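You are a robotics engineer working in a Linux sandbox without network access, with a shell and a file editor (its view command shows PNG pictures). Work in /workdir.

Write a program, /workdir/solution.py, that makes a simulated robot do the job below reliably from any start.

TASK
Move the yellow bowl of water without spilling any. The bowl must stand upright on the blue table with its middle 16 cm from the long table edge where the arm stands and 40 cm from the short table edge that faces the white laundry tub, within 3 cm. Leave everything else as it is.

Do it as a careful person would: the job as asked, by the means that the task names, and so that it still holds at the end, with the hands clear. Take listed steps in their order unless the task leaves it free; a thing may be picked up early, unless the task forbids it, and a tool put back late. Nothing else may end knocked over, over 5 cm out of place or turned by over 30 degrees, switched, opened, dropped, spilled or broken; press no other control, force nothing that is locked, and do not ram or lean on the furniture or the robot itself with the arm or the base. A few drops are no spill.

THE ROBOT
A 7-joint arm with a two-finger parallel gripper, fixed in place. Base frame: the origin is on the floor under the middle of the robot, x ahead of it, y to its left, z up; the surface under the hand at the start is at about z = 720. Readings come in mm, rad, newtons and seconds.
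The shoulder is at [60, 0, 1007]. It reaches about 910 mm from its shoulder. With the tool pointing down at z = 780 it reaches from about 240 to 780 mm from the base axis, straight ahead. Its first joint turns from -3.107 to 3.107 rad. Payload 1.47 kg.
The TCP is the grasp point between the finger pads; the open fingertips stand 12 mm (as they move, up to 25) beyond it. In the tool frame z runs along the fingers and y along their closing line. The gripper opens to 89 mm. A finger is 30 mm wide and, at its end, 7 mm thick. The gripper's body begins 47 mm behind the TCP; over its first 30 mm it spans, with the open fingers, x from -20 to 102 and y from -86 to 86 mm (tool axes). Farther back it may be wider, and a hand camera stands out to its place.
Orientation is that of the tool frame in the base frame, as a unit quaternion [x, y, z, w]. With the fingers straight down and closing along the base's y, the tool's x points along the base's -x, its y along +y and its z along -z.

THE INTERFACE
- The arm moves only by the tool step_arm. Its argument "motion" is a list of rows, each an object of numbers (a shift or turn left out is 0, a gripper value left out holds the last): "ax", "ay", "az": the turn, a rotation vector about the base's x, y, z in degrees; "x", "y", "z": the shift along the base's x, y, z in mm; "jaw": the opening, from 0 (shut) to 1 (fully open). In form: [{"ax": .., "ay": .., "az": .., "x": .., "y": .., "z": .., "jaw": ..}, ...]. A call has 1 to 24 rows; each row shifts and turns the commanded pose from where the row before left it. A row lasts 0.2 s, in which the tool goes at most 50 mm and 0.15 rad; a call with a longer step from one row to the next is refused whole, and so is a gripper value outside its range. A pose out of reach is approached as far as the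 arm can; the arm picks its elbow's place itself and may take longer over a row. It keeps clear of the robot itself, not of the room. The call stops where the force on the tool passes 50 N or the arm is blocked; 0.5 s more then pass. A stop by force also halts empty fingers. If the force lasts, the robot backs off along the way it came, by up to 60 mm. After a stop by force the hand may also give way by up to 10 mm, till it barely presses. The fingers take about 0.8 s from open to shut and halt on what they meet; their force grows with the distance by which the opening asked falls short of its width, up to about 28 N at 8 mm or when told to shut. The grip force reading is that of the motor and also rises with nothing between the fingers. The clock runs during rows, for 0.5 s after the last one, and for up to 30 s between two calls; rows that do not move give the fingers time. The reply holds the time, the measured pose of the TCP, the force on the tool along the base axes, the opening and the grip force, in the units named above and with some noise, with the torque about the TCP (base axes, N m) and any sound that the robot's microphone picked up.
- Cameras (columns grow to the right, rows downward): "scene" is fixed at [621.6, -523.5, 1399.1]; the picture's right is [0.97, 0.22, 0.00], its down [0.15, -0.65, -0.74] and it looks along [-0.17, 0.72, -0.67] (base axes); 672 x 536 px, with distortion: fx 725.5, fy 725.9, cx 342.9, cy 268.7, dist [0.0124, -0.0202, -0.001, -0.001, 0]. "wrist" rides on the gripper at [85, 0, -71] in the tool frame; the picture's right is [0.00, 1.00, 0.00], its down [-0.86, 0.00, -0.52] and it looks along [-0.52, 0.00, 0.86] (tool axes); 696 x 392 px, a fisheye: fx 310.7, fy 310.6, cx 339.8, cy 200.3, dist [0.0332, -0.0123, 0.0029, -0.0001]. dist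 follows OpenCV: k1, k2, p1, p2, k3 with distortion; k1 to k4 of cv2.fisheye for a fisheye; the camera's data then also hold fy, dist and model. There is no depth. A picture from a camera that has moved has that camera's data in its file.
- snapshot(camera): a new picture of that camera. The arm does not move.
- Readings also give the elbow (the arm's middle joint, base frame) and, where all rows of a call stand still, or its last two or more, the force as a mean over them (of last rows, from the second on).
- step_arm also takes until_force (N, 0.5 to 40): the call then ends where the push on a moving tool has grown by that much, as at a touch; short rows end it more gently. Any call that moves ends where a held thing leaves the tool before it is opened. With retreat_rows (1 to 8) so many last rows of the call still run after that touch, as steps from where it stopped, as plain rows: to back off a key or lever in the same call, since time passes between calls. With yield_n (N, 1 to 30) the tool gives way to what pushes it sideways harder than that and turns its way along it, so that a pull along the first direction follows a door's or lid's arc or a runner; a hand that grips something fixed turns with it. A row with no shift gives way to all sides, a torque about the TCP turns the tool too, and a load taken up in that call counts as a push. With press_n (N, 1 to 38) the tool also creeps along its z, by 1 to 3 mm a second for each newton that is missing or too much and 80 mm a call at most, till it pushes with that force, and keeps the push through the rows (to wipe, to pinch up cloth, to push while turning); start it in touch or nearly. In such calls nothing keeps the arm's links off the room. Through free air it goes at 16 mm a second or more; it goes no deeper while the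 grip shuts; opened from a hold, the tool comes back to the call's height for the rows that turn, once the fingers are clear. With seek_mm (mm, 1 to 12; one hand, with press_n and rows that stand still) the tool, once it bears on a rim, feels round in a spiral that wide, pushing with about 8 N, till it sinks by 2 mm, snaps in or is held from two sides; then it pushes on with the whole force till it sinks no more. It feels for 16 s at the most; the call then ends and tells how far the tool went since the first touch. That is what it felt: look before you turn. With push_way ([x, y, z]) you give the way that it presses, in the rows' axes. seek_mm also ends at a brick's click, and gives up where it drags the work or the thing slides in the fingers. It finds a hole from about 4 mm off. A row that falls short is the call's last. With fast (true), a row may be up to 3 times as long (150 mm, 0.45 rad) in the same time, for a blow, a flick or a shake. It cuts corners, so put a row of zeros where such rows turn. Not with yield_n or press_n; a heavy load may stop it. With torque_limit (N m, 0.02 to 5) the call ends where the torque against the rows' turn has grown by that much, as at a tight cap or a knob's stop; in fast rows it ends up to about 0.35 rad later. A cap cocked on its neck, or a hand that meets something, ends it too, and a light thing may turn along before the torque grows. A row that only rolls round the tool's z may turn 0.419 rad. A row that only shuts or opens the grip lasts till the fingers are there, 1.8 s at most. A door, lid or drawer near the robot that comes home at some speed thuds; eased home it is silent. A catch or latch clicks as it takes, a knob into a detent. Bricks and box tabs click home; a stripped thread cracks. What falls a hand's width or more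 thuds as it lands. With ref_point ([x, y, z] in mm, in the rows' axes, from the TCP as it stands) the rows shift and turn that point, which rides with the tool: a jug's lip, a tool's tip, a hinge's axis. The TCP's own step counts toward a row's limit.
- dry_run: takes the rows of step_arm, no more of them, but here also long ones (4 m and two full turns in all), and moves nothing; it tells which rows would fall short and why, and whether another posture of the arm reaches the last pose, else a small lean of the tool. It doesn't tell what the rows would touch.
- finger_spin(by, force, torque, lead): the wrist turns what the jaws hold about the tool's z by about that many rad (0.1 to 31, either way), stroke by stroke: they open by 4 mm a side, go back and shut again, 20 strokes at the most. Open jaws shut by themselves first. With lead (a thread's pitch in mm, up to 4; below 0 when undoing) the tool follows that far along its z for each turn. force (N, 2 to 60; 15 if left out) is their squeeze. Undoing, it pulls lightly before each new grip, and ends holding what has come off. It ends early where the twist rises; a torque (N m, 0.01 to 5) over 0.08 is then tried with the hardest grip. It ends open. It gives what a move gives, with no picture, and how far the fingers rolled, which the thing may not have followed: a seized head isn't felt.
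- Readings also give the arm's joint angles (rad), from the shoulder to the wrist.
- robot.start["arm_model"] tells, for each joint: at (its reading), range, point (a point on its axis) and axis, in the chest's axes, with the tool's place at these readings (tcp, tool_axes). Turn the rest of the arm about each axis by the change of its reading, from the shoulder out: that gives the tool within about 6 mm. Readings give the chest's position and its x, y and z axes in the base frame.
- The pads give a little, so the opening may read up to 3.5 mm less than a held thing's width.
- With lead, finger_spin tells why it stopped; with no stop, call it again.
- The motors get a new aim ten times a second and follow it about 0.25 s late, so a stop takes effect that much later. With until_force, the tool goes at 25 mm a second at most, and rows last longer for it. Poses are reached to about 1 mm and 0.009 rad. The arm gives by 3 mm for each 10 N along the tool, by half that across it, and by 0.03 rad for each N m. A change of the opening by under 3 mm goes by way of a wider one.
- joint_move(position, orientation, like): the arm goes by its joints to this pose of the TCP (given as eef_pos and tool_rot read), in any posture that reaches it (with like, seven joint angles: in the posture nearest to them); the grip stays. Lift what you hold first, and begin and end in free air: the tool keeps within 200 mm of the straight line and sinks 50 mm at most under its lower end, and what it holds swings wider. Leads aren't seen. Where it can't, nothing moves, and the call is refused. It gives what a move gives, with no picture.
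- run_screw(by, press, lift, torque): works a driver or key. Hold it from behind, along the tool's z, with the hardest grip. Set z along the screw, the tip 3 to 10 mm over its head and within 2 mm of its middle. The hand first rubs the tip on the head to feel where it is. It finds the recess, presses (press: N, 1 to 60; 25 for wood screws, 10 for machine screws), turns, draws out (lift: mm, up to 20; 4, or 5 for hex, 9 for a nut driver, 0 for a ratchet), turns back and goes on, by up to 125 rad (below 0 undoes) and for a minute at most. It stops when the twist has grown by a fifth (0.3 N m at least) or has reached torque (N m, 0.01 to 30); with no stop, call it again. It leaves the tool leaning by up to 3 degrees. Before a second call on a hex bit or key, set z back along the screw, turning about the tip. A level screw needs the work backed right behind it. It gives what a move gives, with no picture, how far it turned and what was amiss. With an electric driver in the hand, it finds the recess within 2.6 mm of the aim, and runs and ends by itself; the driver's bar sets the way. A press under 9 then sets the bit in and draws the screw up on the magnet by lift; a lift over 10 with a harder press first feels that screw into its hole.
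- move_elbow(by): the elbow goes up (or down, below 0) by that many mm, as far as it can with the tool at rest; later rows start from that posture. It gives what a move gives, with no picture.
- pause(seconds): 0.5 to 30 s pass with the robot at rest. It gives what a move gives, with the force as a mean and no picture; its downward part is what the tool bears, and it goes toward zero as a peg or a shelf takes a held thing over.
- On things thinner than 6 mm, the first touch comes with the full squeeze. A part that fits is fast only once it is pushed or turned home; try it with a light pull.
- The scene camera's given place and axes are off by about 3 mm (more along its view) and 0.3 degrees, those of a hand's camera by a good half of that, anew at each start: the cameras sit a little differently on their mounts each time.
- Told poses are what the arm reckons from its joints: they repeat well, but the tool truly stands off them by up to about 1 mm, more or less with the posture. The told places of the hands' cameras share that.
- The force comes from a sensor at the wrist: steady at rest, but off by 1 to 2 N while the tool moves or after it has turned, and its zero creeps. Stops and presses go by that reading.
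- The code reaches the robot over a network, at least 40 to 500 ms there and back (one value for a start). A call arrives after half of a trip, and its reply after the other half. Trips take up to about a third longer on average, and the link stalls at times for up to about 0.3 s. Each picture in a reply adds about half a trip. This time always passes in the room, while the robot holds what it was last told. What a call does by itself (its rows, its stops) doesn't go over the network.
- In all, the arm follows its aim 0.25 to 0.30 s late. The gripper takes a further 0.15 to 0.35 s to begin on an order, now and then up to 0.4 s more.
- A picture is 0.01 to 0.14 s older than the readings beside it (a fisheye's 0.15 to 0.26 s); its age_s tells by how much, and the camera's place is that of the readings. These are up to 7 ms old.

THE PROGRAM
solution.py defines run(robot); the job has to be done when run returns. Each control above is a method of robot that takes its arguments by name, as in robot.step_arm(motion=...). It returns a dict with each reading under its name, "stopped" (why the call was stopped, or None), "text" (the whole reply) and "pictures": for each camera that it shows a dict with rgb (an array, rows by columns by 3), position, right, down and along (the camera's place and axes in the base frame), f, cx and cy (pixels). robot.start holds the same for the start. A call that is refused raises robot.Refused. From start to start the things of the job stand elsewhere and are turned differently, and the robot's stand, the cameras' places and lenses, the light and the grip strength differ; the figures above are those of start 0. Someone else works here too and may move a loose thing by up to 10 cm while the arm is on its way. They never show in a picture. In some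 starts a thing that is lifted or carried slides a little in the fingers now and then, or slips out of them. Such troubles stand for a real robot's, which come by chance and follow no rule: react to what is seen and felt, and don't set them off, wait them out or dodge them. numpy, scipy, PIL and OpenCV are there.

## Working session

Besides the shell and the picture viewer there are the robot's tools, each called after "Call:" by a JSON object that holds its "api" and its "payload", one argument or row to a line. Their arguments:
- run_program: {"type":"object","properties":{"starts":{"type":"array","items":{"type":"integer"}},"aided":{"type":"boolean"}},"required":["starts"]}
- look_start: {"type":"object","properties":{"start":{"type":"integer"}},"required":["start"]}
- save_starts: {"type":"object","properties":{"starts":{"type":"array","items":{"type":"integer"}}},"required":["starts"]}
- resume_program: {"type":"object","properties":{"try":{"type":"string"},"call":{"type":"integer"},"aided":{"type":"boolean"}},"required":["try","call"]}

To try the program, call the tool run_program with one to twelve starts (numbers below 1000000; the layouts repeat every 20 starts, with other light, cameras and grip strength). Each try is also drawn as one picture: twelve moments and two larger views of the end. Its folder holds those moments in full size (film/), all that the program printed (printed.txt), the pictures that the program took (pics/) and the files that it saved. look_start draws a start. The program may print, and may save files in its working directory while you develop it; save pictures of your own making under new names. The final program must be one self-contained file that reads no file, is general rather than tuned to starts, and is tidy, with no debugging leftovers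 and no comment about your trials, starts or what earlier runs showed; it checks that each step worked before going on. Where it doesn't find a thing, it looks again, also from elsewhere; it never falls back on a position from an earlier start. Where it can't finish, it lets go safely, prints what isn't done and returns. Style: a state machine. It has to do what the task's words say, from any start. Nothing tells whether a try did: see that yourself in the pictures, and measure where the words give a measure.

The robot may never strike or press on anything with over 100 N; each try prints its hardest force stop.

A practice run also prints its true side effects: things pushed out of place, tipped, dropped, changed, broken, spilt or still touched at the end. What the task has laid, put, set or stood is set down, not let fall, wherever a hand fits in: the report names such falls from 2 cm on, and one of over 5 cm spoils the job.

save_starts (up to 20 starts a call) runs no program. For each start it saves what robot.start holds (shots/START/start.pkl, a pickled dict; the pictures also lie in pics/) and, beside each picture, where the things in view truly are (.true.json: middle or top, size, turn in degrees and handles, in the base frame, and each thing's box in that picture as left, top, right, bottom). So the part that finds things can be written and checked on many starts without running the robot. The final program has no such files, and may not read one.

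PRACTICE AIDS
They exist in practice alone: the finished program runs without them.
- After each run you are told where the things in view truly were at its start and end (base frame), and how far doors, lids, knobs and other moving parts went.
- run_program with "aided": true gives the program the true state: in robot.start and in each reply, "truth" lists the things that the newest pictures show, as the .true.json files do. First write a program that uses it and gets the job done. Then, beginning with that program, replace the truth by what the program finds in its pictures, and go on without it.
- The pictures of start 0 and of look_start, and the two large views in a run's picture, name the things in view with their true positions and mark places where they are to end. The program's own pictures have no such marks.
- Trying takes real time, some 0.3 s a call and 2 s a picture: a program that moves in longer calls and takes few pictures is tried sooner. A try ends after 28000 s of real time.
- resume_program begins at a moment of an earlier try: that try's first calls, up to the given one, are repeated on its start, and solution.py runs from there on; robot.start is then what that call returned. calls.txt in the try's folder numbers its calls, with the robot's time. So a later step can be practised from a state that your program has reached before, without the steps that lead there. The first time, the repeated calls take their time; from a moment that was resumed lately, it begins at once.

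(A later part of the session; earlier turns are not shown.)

Call:
{"api": "run_program", "payload": {
  "starts": [1008,2309,3411,4532,5673,6794,7815,8936,9057,10178,11299,12300]
}}

```text
start 1008: the program ran to its end; ended at 70 s after 55 calls; force stops 0; side effects: none; picture: runs/008_start1008/film.png
truly, at the start (base frame, mm): water bowl middle [750.0, -124.0, 758.0], turned 87.0 degrees; cleaner spray trigger middle [670.0, 210.0, 900.0], turned to -0.0 degrees (shut 0.0, open 20.0); cleaner spray middle [670.0, 180.0, 832.0], turned -90.0 degrees; bar of soap middle [660.0, 55.0, 735.0], turned -90.0 degrees; small scrubbing brush middle [770.0, 60.0, 737.0], turned -90.0 degrees
truly, at the end (base frame, mm): water bowl middle [505.0, 172.0, 758.0], turned 129.0 degrees; cleaner spray trigger middle [670.0, 210.0, 900.0], turned to -0.0 degrees (shut 0.0, open 20.0); cleaner spray middle [670.0, 180.0, 832.0], turned -90.0 degrees; bar of soap middle [660.0, 55.0, 735.0], turned -90.0 degrees; small scrubbing brush middle [770.0, 60.0, 737.0], turned -90.0 degrees
truly, parts that move: cleaner spray trigger turns from 0 (shut) to 20 (open) degrees: -0 at the start, -0 to -0 on the way, -0 at the end
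Done: the bowl stands 163 mm from the long edge and 401 mm from the short edge.

start 2309: the program ran to its end; ended at 82 s after 45 calls; force stops 0; side effects: none; picture: runs/008_start2309/film.png
truly, at the start (base frame, mm): water bowl middle [566.0, -96.0, 758.0], turned 81.0 degrees; bar of soap middle [610.0, 105.0, 735.0], turned -90.0 degrees; small scrubbing brush middle [720.0, 110.0, 737.0], turned -90.0 degrees
truly, at the end (base frame, mm): water bowl middle [449.0, 222.0, 758.0], turned 103.0 degrees; cleaner spray trigger middle [620.0, 260.0, 900.0], turned to -0.0 degrees (shut 0.0, open 20.0); cleaner spray middle [620.0, 230.0, 832.0], turned -90.0 degrees; bar of soap middle [610.0, 105.0, 735.0], turned -90.0 degrees; small scrubbing brush middle [720.0, 110.0, 737.0], turned -90.0 degrees
truly, parts that move: cleaner spray trigger turns from 0 (shut) to 20 (open) degrees: -0 at the start, -0 to -0 on the way, -0 at the end
Done: the bowl stands 160 mm from the long edge and 402 mm from the short edge.

start 3411: the program ran to its end; ended at 64 s after 48 calls; force stops 0; side effects: none; picture: runs/008_start3411/film.png
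truly, at the start (base frame, mm): water bowl middle [565.0, -94.0, 758.0], turned 79.0 degrees; bar of soap middle [610.0, 105.0, 735.0], turned -90.0 degrees; small scrubbing brush middle [720.0, 110.0, 737.0], turned -90.0 degrees; cleaner spray middle [620.0, 230.0, 832.0], turned -90.0 degrees; sponge middle [850.0, 15.0, 736.0]
truly, at the end (base frame, mm): water bowl middle [451.0, 224.0, 758.0], turned 102.0 degrees; cleaner spray trigger middle [620.0, 260.0, 900.0], turned to -0.0 degrees (shut 0.0, open 20.0); cleaner spray middle [620.0, 230.0, 832.0], turned -90.0 degrees; bar of soap middle [610.0, 105.0, 735.0], turned -90.0 degrees; small scrubbing brush middle [720.0, 110.0, 737.0], turned -90.0 degrees
truly, parts that move: cleaner spray trigger turns from 0 (shut) to 20 (open) degrees: -0 at the start, -0 to -0 on the way, -0 at the end
Done: the bowl stands 161 mm from the long edge and 405 mm from the short edge.

start 4532: the program ran to its end; ended at 60 s after 48 calls; force stops 0; side effects: none; picture: runs/008_start4532/film.png
truly, at the start (base frame, mm): water bowl middle [676.0, -80.0, 758.0], turned -82.0 degrees; bar of soap middle [660.0, 105.0, 735.0], turned -90.0 degrees; cleaner spray trigger middle [670.0, 260.0, 900.0], turned to -0.0 degrees (shut 0.0, open 20.0); cleaner spray middle [670.0, 230.0, 832.0], turned -90.0 degrees; small scrubbing brush middle [770.0, 110.0, 737.0], turned -90.0 degrees
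truly, at the end (base frame, mm): water bowl middle [498.0, 213.0, 758.0], turned -58.0 degrees; cleaner spray trigger middle [670.0, 260.0, 900.0], turned to -0.0 degrees (shut 0.0, open 20.0); cleaner spray middle [670.0, 230.0, 832.0], turned -90.0 degrees; bar of soap middle [660.0, 105.0, 735.0], turned -90.0 degrees; small scrubbing brush middle [770.0, 110.0, 737.0], turned -90.0 degrees
truly, parts that move: cleaner spray trigger turns from 0 (shut) to 20 (open) degrees: -0 at the start, -0 to -0 on the way, -0 at the end
Done: the bowl stands 158 mm from the long edge and 397 mm from the short edge.

start 5673: the program ran to its end; ended at 64 s after 45 calls; force stops 0; side effects: none; picture: runs/008_start5673/film.png
truly, at the start (base frame, mm): water bowl middle [529.0, -76.0, 758.0], turned -93.0 degrees; cleaner spray trigger middle [620.0, 260.0, 900.0], turned to -0.0 degrees (shut 0.0, open 20.0); cleaner spray middle [620.0, 230.0, 832.0], turned -90.0 degrees; bar of soap middle [610.0, 105.0, 735.0], turned -90.0 degrees; small scrubbing brush middle [720.0, 110.0, 737.0], turned -90.0 degrees
truly, at the end (base frame, mm): water bowl middle [451.0, 222.0, 758.0], turned -75.0 degrees; cleaner spray trigger middle [620.0, 260.0, 900.0], turned to -0.0 degrees (shut 0.0, open 20.0); cleaner spray middle [620.0, 230.0, 832.0], turned -90.0 degrees; bar of soap middle [610.0, 105.0, 735.0], turned -90.0 degrees; small scrubbing brush middle [720.0, 110.0, 737.0], turned -90.0 degrees
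truly, parts that move: cleaner spray trigger turns from 0 (shut) to 20 (open) degrees: -0 at the start, -0 to -0 on the way, -0 at the end
Done: the bowl stands 161 mm from the long edge and 405 mm from the short edge.

start 6794: the program ran to its end; ended at 63 s after 45 calls; force stops 0; side effects: none; picture: runs/008_start6794/film.png
truly, at the start (base frame, mm): water bowl middle [535.0, -76.0, 758.0], turned -85.0 degrees; bar of soap middle [610.0, 105.0, 735.0], turned -90.0 degrees; cleaner spray trigger middle [620.0, 260.0, 900.0], turned to -0.0 degrees (shut 0.0, open 20.0); cleaner spray middle [620.0, 230.0, 832.0], turned -90.0 degrees; small scrubbing brush middle [720.0, 110.0, 737.0], turned -90.0 degrees; sponge middle [850.0, 15.0, 736.0]
truly, at the end (base frame, mm): water bowl middle [451.0, 224.0, 758.0], turned -65.0 degrees; cleaner spray trigger middle [620.0, 260.0, 900.0], turned to -0.0 degrees (shut 0.0, open 20.0); cleaner spray middle [620.0, 230.0, 832.0], turned -90.0 degrees; bar of soap middle [610.0, 105.0, 735.0], turned -90.0 degrees; small scrubbing brush middle [720.0, 110.0, 737.0], turned -90.0 degrees
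truly, parts that move: cleaner spray trigger turns from 0 (shut) to 20 (open) degrees: -0 at the start, -0 to -0 on the way, -0 at the end
Done: the bowl stands 160 mm from the long edge and 400 mm from the short edge.

start 7815: the program ran to its end; ended at 125 s after 71 calls; force stops 0; side effects: none; picture: runs/008_start7815/film.png
truly, at the start (base frame, mm): water bowl middle [695.0, -73.0, 758.0], turned -169.0 degrees; cleaner spray middle [670.0, 230.0, 832.0], turned -90.0 degrees; bar of soap middle [660.0, 105.0, 735.0], turned -90.0 degrees
truly, at the end (base frame, mm): water bowl middle [502.0, 221.0, 758.0], turned -154.0 degrees; cleaner spray trigger middle [670.0, 260.0, 900.0], turned to -0.0 degrees (shut 0.0, open 20.0); cleaner spray middle [670.0, 230.0, 832.0], turned -90.0 degrees; bar of soap middle [660.0, 105.0, 735.0], turned -90.0 degrees; small scrubbing brush middle [770.0, 110.0, 737.0], turned -90.0 degrees
truly, parts that move: cleaner spray trigger turns from 0 (shut) to 20 (open) degrees: -0 at the start, -0 to -0 on the way, -0 at the end
Trying again: the bowl has slid in the fingers.
Done: the bowl stands 160 mm from the long edge and 401 mm from the short edge.

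start 8936: the program ran to its end; ended at 118 s after 74 calls; force stops 0; side effects: none; picture: runs/008_start8936/film.png
truly, at the start (base frame, mm): water bowl middle [638.0, -51.0, 758.0], turned 91.0 degrees; bar of soap middle [610.0, 105.0, 735.0], turned -90.0 degrees; small scrubbing brush middle [720.0, 110.0, 737.0], turned -90.0 degrees; cleaner spray middle [620.0, 230.0, 832.0], turned -90.0 degrees; cleaner spray trigger middle [620.0, 260.0, 900.0], turned to -0.0 degrees (shut 0.0, open 20.0); sponge middle [850.0, 15.0, 736.0]; polish dauber middle [900.0, -105.0, 739.0], turned -100.0 degrees
truly, at the end (base frame, mm): water bowl middle [453.0, 222.0, 758.0], turned 123.0 degrees; cleaner spray trigger middle [620.0, 260.0, 900.0], turned to -0.0 degrees (shut 0.0, open 20.0); cleaner spray middle [620.0, 230.0, 832.0], turned -90.0 degrees; bar of soap middle [610.0, 105.0, 735.0], turned -90.0 degrees; small scrubbing brush middle [720.0, 110.0, 737.0], turned -90.0 degrees
truly, parts that move: cleaner spray trigger turns from 0 (shut) to 20 (open) degrees: -0 at the start, -0 to -0 on the way, -0 at the end
Trying again: the bowl has slid in the fingers.
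Done: the bowl stands 162 mm from the long edge and 400 mm from the short edge.

start 9057: the program ran to its end; ended at 69 s after 51 calls; force stops 0; side effects: none; picture: runs/008_start9057/film.png
truly, at the start (base frame, mm): water bowl middle [687.0, -69.0, 758.0], turned 179.0 degrees
truly, at the end (base frame, mm): water bowl middle [505.0, 224.0, 758.0], turned -156.0 degrees; cleaner spray trigger middle [670.0, 260.0, 900.0], turned to -0.0 degrees (shut 0.0, open 20.0); cleaner spray middle [670.0, 230.0, 832.0], turned -90.0 degrees; bar of soap middle [660.0, 105.0, 735.0], turned -90.0 degrees; small scrubbing brush middle [770.0, 110.0, 737.0], turned -90.0 degrees
truly, parts that move: cleaner spray trigger turns from 0 (shut) to 20 (open) degrees: -0 at the start, -0 to -0 on the way, -0 at the end
Done: the bowl stands 164 mm from the long edge and 404 mm from the short edge.

start 10178: the program ran to its end; ended at 107 s after 74 calls; force stops 0; side effects: none; picture: runs/008_start10178/film.png
truly, at the start (base frame, mm): water bowl middle [640.0, -136.0, 758.0], turned 176.0 degrees; cleaner spray trigger middle [570.0, 210.0, 900.0], turned to -0.0 degrees (shut 0.0, open 20.0); cleaner spray middle [570.0, 180.0, 832.0], turned -90.0 degrees; bar of soap middle [560.0, 55.0, 735.0], turned -90.0 degrees; small scrubbing brush middle [670.0, 60.0, 737.0], turned -90.0 degrees; trainer middle [675.0, 335.0, 777.0], turned -177.0 degrees
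truly, at the end (base frame, mm): water bowl middle [399.0, 171.0, 758.0], turned -156.0 degrees; cleaner spray trigger middle [570.0, 210.0, 900.0], turned to -0.0 degrees (shut 0.0, open 20.0); cleaner spray middle [570.0, 180.0, 832.0], turned -90.0 degrees; bar of soap middle [560.0, 55.0, 735.0], turned -90.0 degrees; small scrubbing brush middle [670.0, 60.0, 737.0], turned -90.0 degrees; trainer middle [675.0, 335.0, 777.0], turned -177.0 degrees; black polish lid middle [800.0, 180.0, 738.0], turned 100.0 degrees; brown polish lid middle [800.0, 80.0, 738.0], turned 80.0 degrees; black polish tin middle [800.0, 180.0, 729.0], turned 100.0 degrees
truly, parts that move: cleaner spray trigger turns from 0 (shut) to 20 (open) degrees: -0 at the start, -0 to -0 on the way, -0 at the end
Trying again: the bowl has slid in the fingers.
Done: the bowl stands 159 mm from the long edge and 400 mm from the short edge.

start 11299: the program ran to its end; ended at 65 s after 51 calls; force stops 0; side effects: none; picture: runs/008_start11299/film.png
truly, at the start (base frame, mm): water bowl middle [609.0, -109.0, 758.0], turned -88.0 degrees
truly, at the end (base frame, mm): water bowl middle [402.0, 221.0, 758.0], turned -68.0 degrees; cleaner spray trigger middle [570.0, 260.0, 900.0], turned to -0.0 degrees (shut 0.0, open 20.0); cleaner spray middle [570.0, 230.0, 832.0], turned -90.0 degrees; bar of soap middle [560.0, 105.0, 735.0], turned -90.0 degrees; small scrubbing brush middle [670.0, 110.0, 737.0], turned -90.0 degrees; trainer middle [675.0, 385.0, 777.0], turned -177.0 degrees; brown polish lid middle [800.0, 130.0, 738.0], turned 80.0 degrees; black polish lid middle [800.0, 230.0, 738.0], turned 100.0 degrees
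truly, parts that move: cleaner spray trigger turns from 0 (shut) to 20 (open) degrees: -0 at the start, -0 to -0 on the way, -0 at the end
Done: the bowl stands 161 mm from the long edge and 398 mm from the short edge.

start 12300: the program ran to its end; ended at 88 s after 51 calls; force stops 0; side effects: none; picture: runs/008_start12300/film.png
truly, at the start (base frame, mm): water bowl middle [621.0, -54.0, 758.0], turned -92.0 degrees; cleaner spray trigger middle [620.0, 260.0, 900.0], turned to -0.0 degrees (shut 0.0, open 20.0); cleaner spray middle [620.0, 230.0, 832.0], turned -90.0 degrees
truly, at the end (base frame, mm): water bowl middle [448.0, 223.0, 758.0], turned -73.0 degrees; cleaner spray trigger middle [620.0, 260.0, 900.0], turned to -0.0 degrees (shut 0.0, open 20.0); cleaner spray middle [620.0, 230.0, 832.0], turned -90.0 degrees; bar of soap middle [610.0, 105.0, 735.0], turned -90.0 degrees; small scrubbing brush middle [720.0, 110.0, 737.0], turned -90.0 degrees
truly, parts that move: cleaner spray trigger turns from 0 (shut) to 20 (open) degrees: -0 at the start, -0 to -0 on the way, -0 at the end
Done: the bowl stands 159 mm from the long edge and 402 mm from the short edge.
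```

Call:
{"api": "run_program", "payload": {
  "starts": [20141,31262,42383,53404,64525,75646,86767,97890,108908,219038,320152,431276]
}}

```text
start 20141: the program ran to its end; ended at 80 s after 48 calls; force stops 0; side effects: none; picture: runs/009_start20141/film.png
truly, at the start (base frame, mm): water bowl middle [638.0, -65.0, 758.0], turned -79.0 degrees; cleaner spray middle [670.0, 230.0, 832.0], turned -90.0 degrees; bar of soap middle [660.0, 105.0, 735.0], turned -90.0 degrees
truly, at the end (base frame, mm): water bowl middle [499.0, 222.0, 758.0], turned -58.0 degrees; cleaner spray trigger middle [670.0, 261.0, 900.0], turned to -0.0 degrees (shut 0.0, open 20.0); cleaner spray middle [670.0, 230.0, 832.0], turned -90.0 degrees; bar of soap middle [660.0, 105.0, 735.0], turned -90.0 degrees; small scrubbing brush middle [770.0, 110.0, 737.0], turned -90.0 degrees
truly, parts that move: cleaner spray trigger turns from 0 (shut) to 20 (open) degrees: -0 at the start, -0 to -0 on the way, -0 at the end
Done: the bowl stands 158 mm from the long edge and 400 mm from the short edge.

start 31262: the program ran to its end; ended at 71 s after 54 calls; force stops 0; side effects: none; picture: runs/009_start31262/film.png
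truly, at the start (base frame, mm): water bowl middle [702.0, -62.0, 758.0], turned 0.0 degrees; bar of soap middle [610.0, 105.0, 735.0], turned -90.0 degrees; small scrubbing brush middle [720.0, 110.0, 737.0], turned -90.0 degrees; cleaner spray middle [620.0, 230.0, 832.0], turned -90.0 degrees
truly, at the end (base frame, mm): water bowl middle [450.0, 222.0, 758.0], turned 25.0 degrees; cleaner spray trigger middle [620.0, 260.0, 900.0], turned to -0.0 degrees (shut 0.0, open 20.0); cleaner spray middle [620.0, 230.0, 832.0], turned -90.0 degrees; bar of soap middle [610.0, 105.0, 735.0], turned -90.0 degrees; small scrubbing brush middle [720.0, 110.0, 737.0], turned -90.0 degrees
truly, parts that move: cleaner spray trigger turns from 0 (shut) to 20 (open) degrees: -0 at the start, -0 to -0 on the way, -0 at the end
Done: the bowl stands 161 mm from the long edge and 403 mm from the short edge.

start 42383: the program ran to its end; ended at 73 s after 51 calls; force stops 0; side effects: none; picture: runs/009_start42383/film.png
truly, at the start (base frame, mm): water bowl middle [628.0, -89.0, 758.0], turned -91.0 degrees; cleaner spray trigger middle [620.0, 260.0, 900.0], turned to -0.0 degrees (shut 0.0, open 20.0); cleaner spray middle [620.0, 230.0, 832.0], turned -90.0 degrees; bar of soap middle [610.0, 105.0, 735.0], turned -90.0 degrees; small scrubbing brush middle [720.0, 110.0, 737.0], turned -90.0 degrees
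truly, at the end (base frame, mm): water bowl middle [450.0, 221.0, 758.0], turned -72.0 degrees; cleaner spray trigger middle [620.0, 260.0, 900.0], turned to -0.0 degrees (shut 0.0, open 20.0); cleaner spray middle [620.0, 230.0, 832.0], turned -90.0 degrees; bar of soap middle [610.0, 105.0, 735.0], turned -90.0 degrees; small scrubbing brush middle [720.0, 110.0, 737.0], turned -90.0 degrees
truly, parts that move: cleaner spray trigger turns from 0 (shut) to 20 (open) degrees: -0 at the start, -0 to -0 on the way, -0 at the end
Done: the bowl stands 161 mm from the long edge and 402 mm from the short edge.

start 53404: the program ran to its end; ended at 64 s after 48 calls; force stops 0; side effects: none; picture: runs/009_start53404/film.png
truly, at the start (base frame, mm): water bowl middle [580.0, -85.0, 758.0], turned 169.0 degrees; cleaner spray trigger middle [620.0, 260.0, 900.0], turned to -0.0 degrees (shut 0.0, open 20.0); bar of soap middle [610.0, 105.0, 735.0], turned -90.0 degrees; cleaner spray middle [620.0, 230.0, 832.0], turned -90.0 degrees; small scrubbing brush middle [720.0, 110.0, 737.0], turned -90.0 degrees
truly, at the end (base frame, mm): water bowl middle [453.0, 219.0, 758.0], turned -169.0 degrees; cleaner spray trigger middle [620.0, 260.0, 900.0], turned to -0.0 degrees (shut 0.0, open 20.0); cleaner spray middle [620.0, 230.0, 832.0], turned -90.0 degrees; bar of soap middle [610.0, 105.0, 735.0], turned -90.0 degrees; small scrubbing brush middle [720.0, 110.0, 737.0], turned -90.0 degrees
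truly, parts that move: cleaner spray trigger turns from 0 (shut) to 20 (open) degrees: -0 at the start, -0 to -0 on the way, -0 at the end
Done: the bowl stands 163 mm from the long edge and 402 mm from the short edge.

start 64525: the program ran to its end; ended at 81 s after 51 calls; force stops 0; side effects: none; picture: runs/009_start64525/film.png
truly, at the start (base frame, mm): water bowl middle [624.0, -86.0, 758.0], turned -11.0 degrees; cleaner spray trigger middle [570.0, 260.0, 900.0], turned to -0.0 degrees (shut 0.0, open 20.0); cleaner spray middle [570.0, 230.0, 832.0], turned -90.0 degrees; bar of soap middle [560.0, 105.0, 735.0], turned -90.0 degrees; small scrubbing brush middle [670.0, 110.0, 737.0], turned -90.0 degrees
truly, at the end (base frame, mm): water bowl middle [403.0, 224.0, 758.0], turned 8.0 degrees; cleaner spray trigger middle [570.0, 260.0, 900.0], turned to -0.0 degrees (shut 0.0, open 20.0); cleaner spray middle [570.0, 230.0, 832.0], turned -90.0 degrees; bar of soap middle [560.0, 105.0, 735.0], turned -90.0 degrees; small scrubbing brush middle [670.0, 110.0, 737.0], turned -90.0 degrees; trainer middle [675.0, 385.0, 777.0], turned -177.0 degrees; black polish lid middle [800.0, 230.0, 738.0], turned 100.0 degrees
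truly, parts that move: cleaner spray trigger turns from 0 (shut) to 20 (open) degrees: -0 at the start, -0 to -0 on the way, -0 at the end
Done: the bowl stands 163 mm from the long edge and 405 mm from the short edge.

start 75646: the program ran to its end; ended at 60 s after 39 calls; force stops 0; side effects: none; picture: runs/009_start75646/film.png
truly, at the start (base frame, mm): water bowl middle [463.0, -14.0, 758.0], turned 84.0 degrees; bar of soap middle [610.0, 105.0, 735.0], turned -90.0 degrees; cleaner spray middle [620.0, 230.0, 832.0], turned -90.0 degrees; cleaner spray trigger middle [620.0, 260.0, 900.0], turned to -0.0 degrees (shut 0.0, open 20.0); small scrubbing brush middle [720.0, 110.0, 737.0], turned -90.0 degrees; sponge middle [850.0, 15.0, 736.0]; brown polish lid middle [850.0, 130.0, 738.0], turned 80.0 degrees; brown polish tin middle [850.0, 130.0, 729.0], turned 80.0 degrees; polish dauber middle [900.0, -105.0, 739.0], turned -100.0 degrees
truly, at the end (base frame, mm): water bowl middle [453.0, 223.0, 758.0], turned 103.0 degrees; cleaner spray trigger middle [620.0, 260.0, 900.0], turned to -0.0 degrees (shut 0.0, open 20.0); cleaner spray middle [620.0, 230.0, 832.0], turned -90.0 degrees; bar of soap middle [610.0, 105.0, 735.0], turned -90.0 degrees; small scrubbing brush middle [720.0, 110.0, 737.0], turned -90.0 degrees
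truly, parts that move: cleaner spray trigger turns from 0 (shut) to 20 (open) degrees: -0 at the start, -0 to -0 on the way, -0 at the end
Done: the bowl stands 161 mm from the long edge and 398 mm from the short edge.

start 86767: the program ran to its end; ended at 70 s after 54 calls; force stops 0; side effects: none; picture: runs/009_start86767/film.png
truly, at the start (base frame, mm): water bowl middle [634.0, -125.0, 758.0], turned 82.0 degrees
truly, at the end (base frame, mm): water bowl middle [401.0, 170.0, 758.0], turned 103.0 degrees; cleaner spray trigger middle [570.0, 210.0, 900.0], turned to -0.0 degrees (shut 0.0, open 20.0); cleaner spray middle [570.0, 180.0, 832.0], turned -90.0 degrees; bar of soap middle [560.0, 55.0, 735.0], turned -90.0 degrees; small scrubbing brush middle [670.0, 60.0, 737.0], turned -90.0 degrees; trainer middle [675.0, 335.0, 777.0], turned -177.0 degrees; black polish lid middle [800.0, 180.0, 738.0], turned 100.0 degrees; brown polish lid middle [800.0, 80.0, 738.0], turned 80.0 degrees
truly, parts that move: cleaner spray trigger turns from 0 (shut) to 20 (open) degrees: -0 at the start, -0 to -0 on the way, -0 at the end
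Done: the bowl stands 162 mm from the long edge and 402 mm from the short edge.

start 97890: the program ran to its end; ended at 86 s after 48 calls; force stops 0; side effects: none; picture: runs/009_start97890/film.png
truly, at the start (base frame, mm): water bowl middle [638.0, -37.0, 758.0], turned -175.0 degrees
truly, at the end (base frame, mm): water bowl middle [502.0, 273.0, 758.0], turned -155.0 degrees; cleaner spray trigger middle [670.0, 310.0, 900.0], turned to -0.0 degrees (shut 0.0, open 20.0); cleaner spray middle [670.0, 280.0, 832.0], turned -90.0 degrees; bar of soap middle [660.0, 155.0, 735.0], turned -90.0 degrees; small scrubbing brush middle [770.0, 160.0, 737.0], turned -90.0 degrees
truly, parts that move: cleaner spray trigger turns from 0 (shut) to 20 (open) degrees: -0 at the start, -0 to -0 on the way, -0 at the end
Done: the bowl stands 160 mm from the long edge and 401 mm from the short edge.

start 108908: the program ran to its end; ended at 70 s after 52 calls; force stops 0; side effects: none; picture: runs/009_start108908/film.png
truly, at the start (base frame, mm): water bowl middle [750.0, -124.0, 758.0], turned 87.0 degrees; bar of soap middle [660.0, 55.0, 735.0], turned -90.0 degrees; cleaner spray trigger middle [670.0, 210.0, 900.0], turned to -0.0 degrees (shut 0.0, open 20.0); cleaner spray middle [670.0, 180.0, 832.0], turned -90.0 degrees; small scrubbing brush middle [770.0, 60.0, 737.0], turned -90.0 degrees
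truly, at the end (base frame, mm): water bowl middle [500.0, 171.0, 758.0], turned 128.0 degrees; cleaner spray trigger middle [670.0, 210.0, 900.0], turned to -0.0 degrees (shut 0.0, open 20.0); cleaner spray middle [670.0, 180.0, 832.0], turned -90.0 degrees; bar of soap middle [660.0, 55.0, 735.0], turned -90.0 degrees; small scrubbing brush middle [770.0, 60.0, 737.0], turned -90.0 degrees
truly, parts that move: cleaner spray trigger turns from 0 (shut) to 20 (open) degrees: -0 at the start, -0 to -0 on the way, -0 at the end
Done: the bowl stands 159 mm from the long edge and 399 mm from the short edge.

start 219038: the program ran to its end; ended at 117 s after 71 calls; force stops 0; side effects: none; picture: runs/009_start219038/film.png
truly, at the start (base frame, mm): water bowl middle [640.0, -136.0, 758.0], turned 176.0 degrees
truly, at the end (base frame, mm): water bowl middle [401.0, 172.0, 758.0], turned -156.0 degrees; cleaner spray trigger middle [570.0, 211.0, 900.0], turned to -0.0 degrees (shut 0.0, open 20.0); cleaner spray middle [570.0, 180.0, 832.0], turned -90.0 degrees; bar of soap middle [560.0, 55.0, 735.0], turned -90.0 degrees; small scrubbing brush middle [670.0, 60.0, 737.0], turned -90.0 degrees; trainer middle [675.0, 335.0, 777.0], turned -177.0 degrees; black polish lid middle [800.0, 180.0, 738.0], turned 100.0 degrees; brown polish lid middle [800.0, 80.0, 738.0], turned 80.0 degrees
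truly, parts that move: cleaner spray trigger turns from 0 (shut) to 20 (open) degrees: -0 at the start, -0 to -0 on the way, -0 at the end
Trying again: the bowl has slid in the fingers.
Done: the bowl stands 160 mm from the long edge and 397 mm from the short edge.

start 320152: the program ran to its end; ended at 107 s after 68 calls; force stops 0; side effects: none; picture: runs/009_start320152/film.png
truly, at the start (base frame, mm): water bowl middle [676.0, -80.0, 758.0], turned -82.0 degrees; cleaner spray middle [670.0, 230.0, 832.0], turned -90.0 degrees; bar of soap middle [660.0, 105.0, 735.0], turned -90.0 degrees; small scrubbing brush middle [770.0, 110.0, 737.0], turned -90.0 degrees
truly, at the end (base frame, mm): water bowl middle [502.0, 218.0, 758.0], turned -52.0 degrees; cleaner spray trigger middle [670.0, 260.0, 900.0], turned to -0.0 degrees (shut 0.0, open 20.0); cleaner spray middle [670.0, 230.0, 832.0], turned -90.0 degrees; bar of soap middle [660.0, 105.0, 735.0], turned -90.0 degrees; small scrubbing brush middle [770.0, 110.0, 737.0], turned -90.0 degrees
truly, parts that move: cleaner spray trigger turns from 0 (shut) to 20 (open) degrees: -0 at the start, -0 to -0 on the way, -0 at the end
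Trying again: the bowl has slid in the fingers.
Done: the bowl stands 162 mm from the long edge and 398 mm from the short edge.

start 431276: the program ran to its end; ended at 122 s after 71 calls; force stops 0; side effects: none; picture: runs/009_start431276/film.png
truly, at the start (base frame, mm): water bowl middle [638.0, -51.0, 758.0], turned 91.0 degrees
truly, at the end (base frame, mm): water bowl middle [455.0, 225.0, 758.0], turned 104.0 degrees; cleaner spray trigger middle [620.0, 260.0, 900.0], turned to -0.0 degrees (shut 0.0, open 20.0); cleaner spray middle [620.0, 230.0, 832.0], turned -90.0 degrees; bar of soap middle [610.0, 105.0, 735.0], turned -90.0 degrees; small scrubbing brush middle [720.0, 110.0, 737.0], turned -90.0 degrees
truly, parts that move: cleaner spray trigger turns from 0 (shut) to 20 (open) degrees: -0 at the start, -0 to -0 on the way, -0 at the end
Trying again: the bowl has slid in the fingers.
Done: the bowl stands 164 mm from the long edge and 406 mm from the short edge.
```

```bash
cd /workdir && cmp solution.py dev/master.py && python -m py_compile solution.py && echo ok && wc -l solution.py && ls runs | tail -26 && ls runs/009_start431276 && for s in 7815 8936 10178 219038 320152 431276; do d=$(ls -d runs/00[89]_start$s); echo "== $d"; cat $d/printed.txt; done
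```

```text
ok
676 solution.py
007_start5
007_start6
008_start1008
008_start10178
008_start11299
008_start12300
008_start2309
008_start3411
008_start4532
008_start5673
008_start6794
008_start7815
008_start8936
008_start9057
009_start108908
009_start20141
009_start219038
009_start31262
009_start320152
009_start42383
009_start431276
009_start53404
009_start64525
009_start75646
009_start86767
009_start97890
calls.txt
film
film.png
pics
printed.txt
solution.py
== runs/008_start7815
Trying again: the bowl has slid in the fingers.
Done: the bowl stands 160 mm from the long edge and 401 mm from the short edge.
== runs/008_start8936
Trying again: the bowl has slid in the fingers.
Done: the bowl stands 162 mm from the long edge and 400 mm from the short edge.
== runs/008_start10178
Trying again: the bowl has slid in the fingers.
Done: the bowl stands 159 mm from the long edge and 400 mm from the short edge.
== runs/009_start219038
Trying again: the bowl has slid in the fingers.
Done: the bowl stands 160 mm from the long edge and 397 mm from the short edge.
== runs/009_start320152
Trying again: the bowl has slid in the fingers.
Done: the bowl stands 162 mm from the long edge and 398 mm from the short edge.
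== runs/009_start431276
Trying again: the bowl has slid in the fingers.
Done: the bowl stands 164 mm from the long edge and 406 mm from the short edge.
```

View /workdir/runs/009_start431276/film.png

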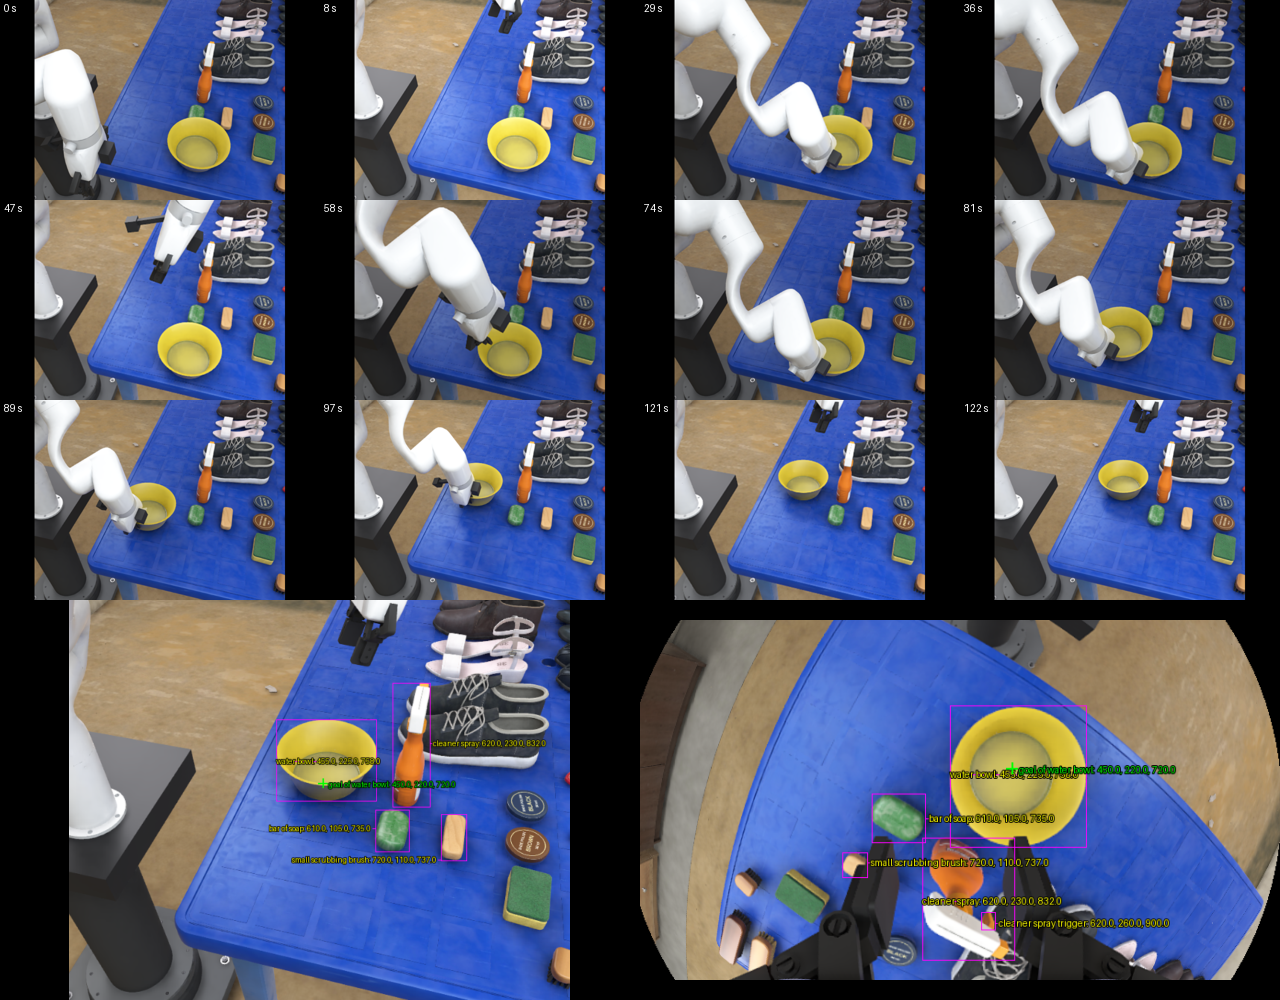

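View /workdir/runs/008_start7815/film.png

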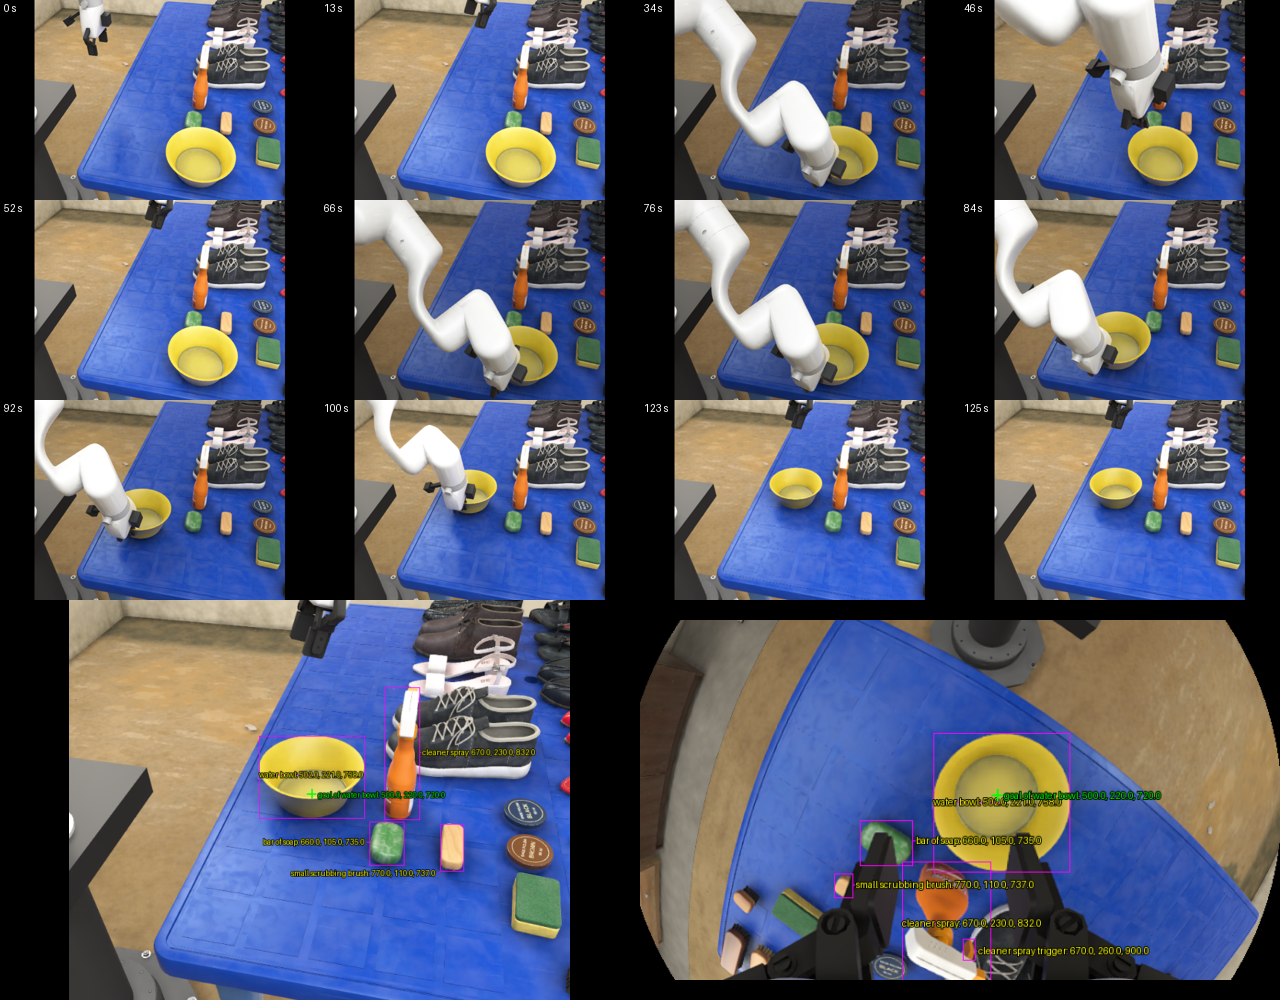

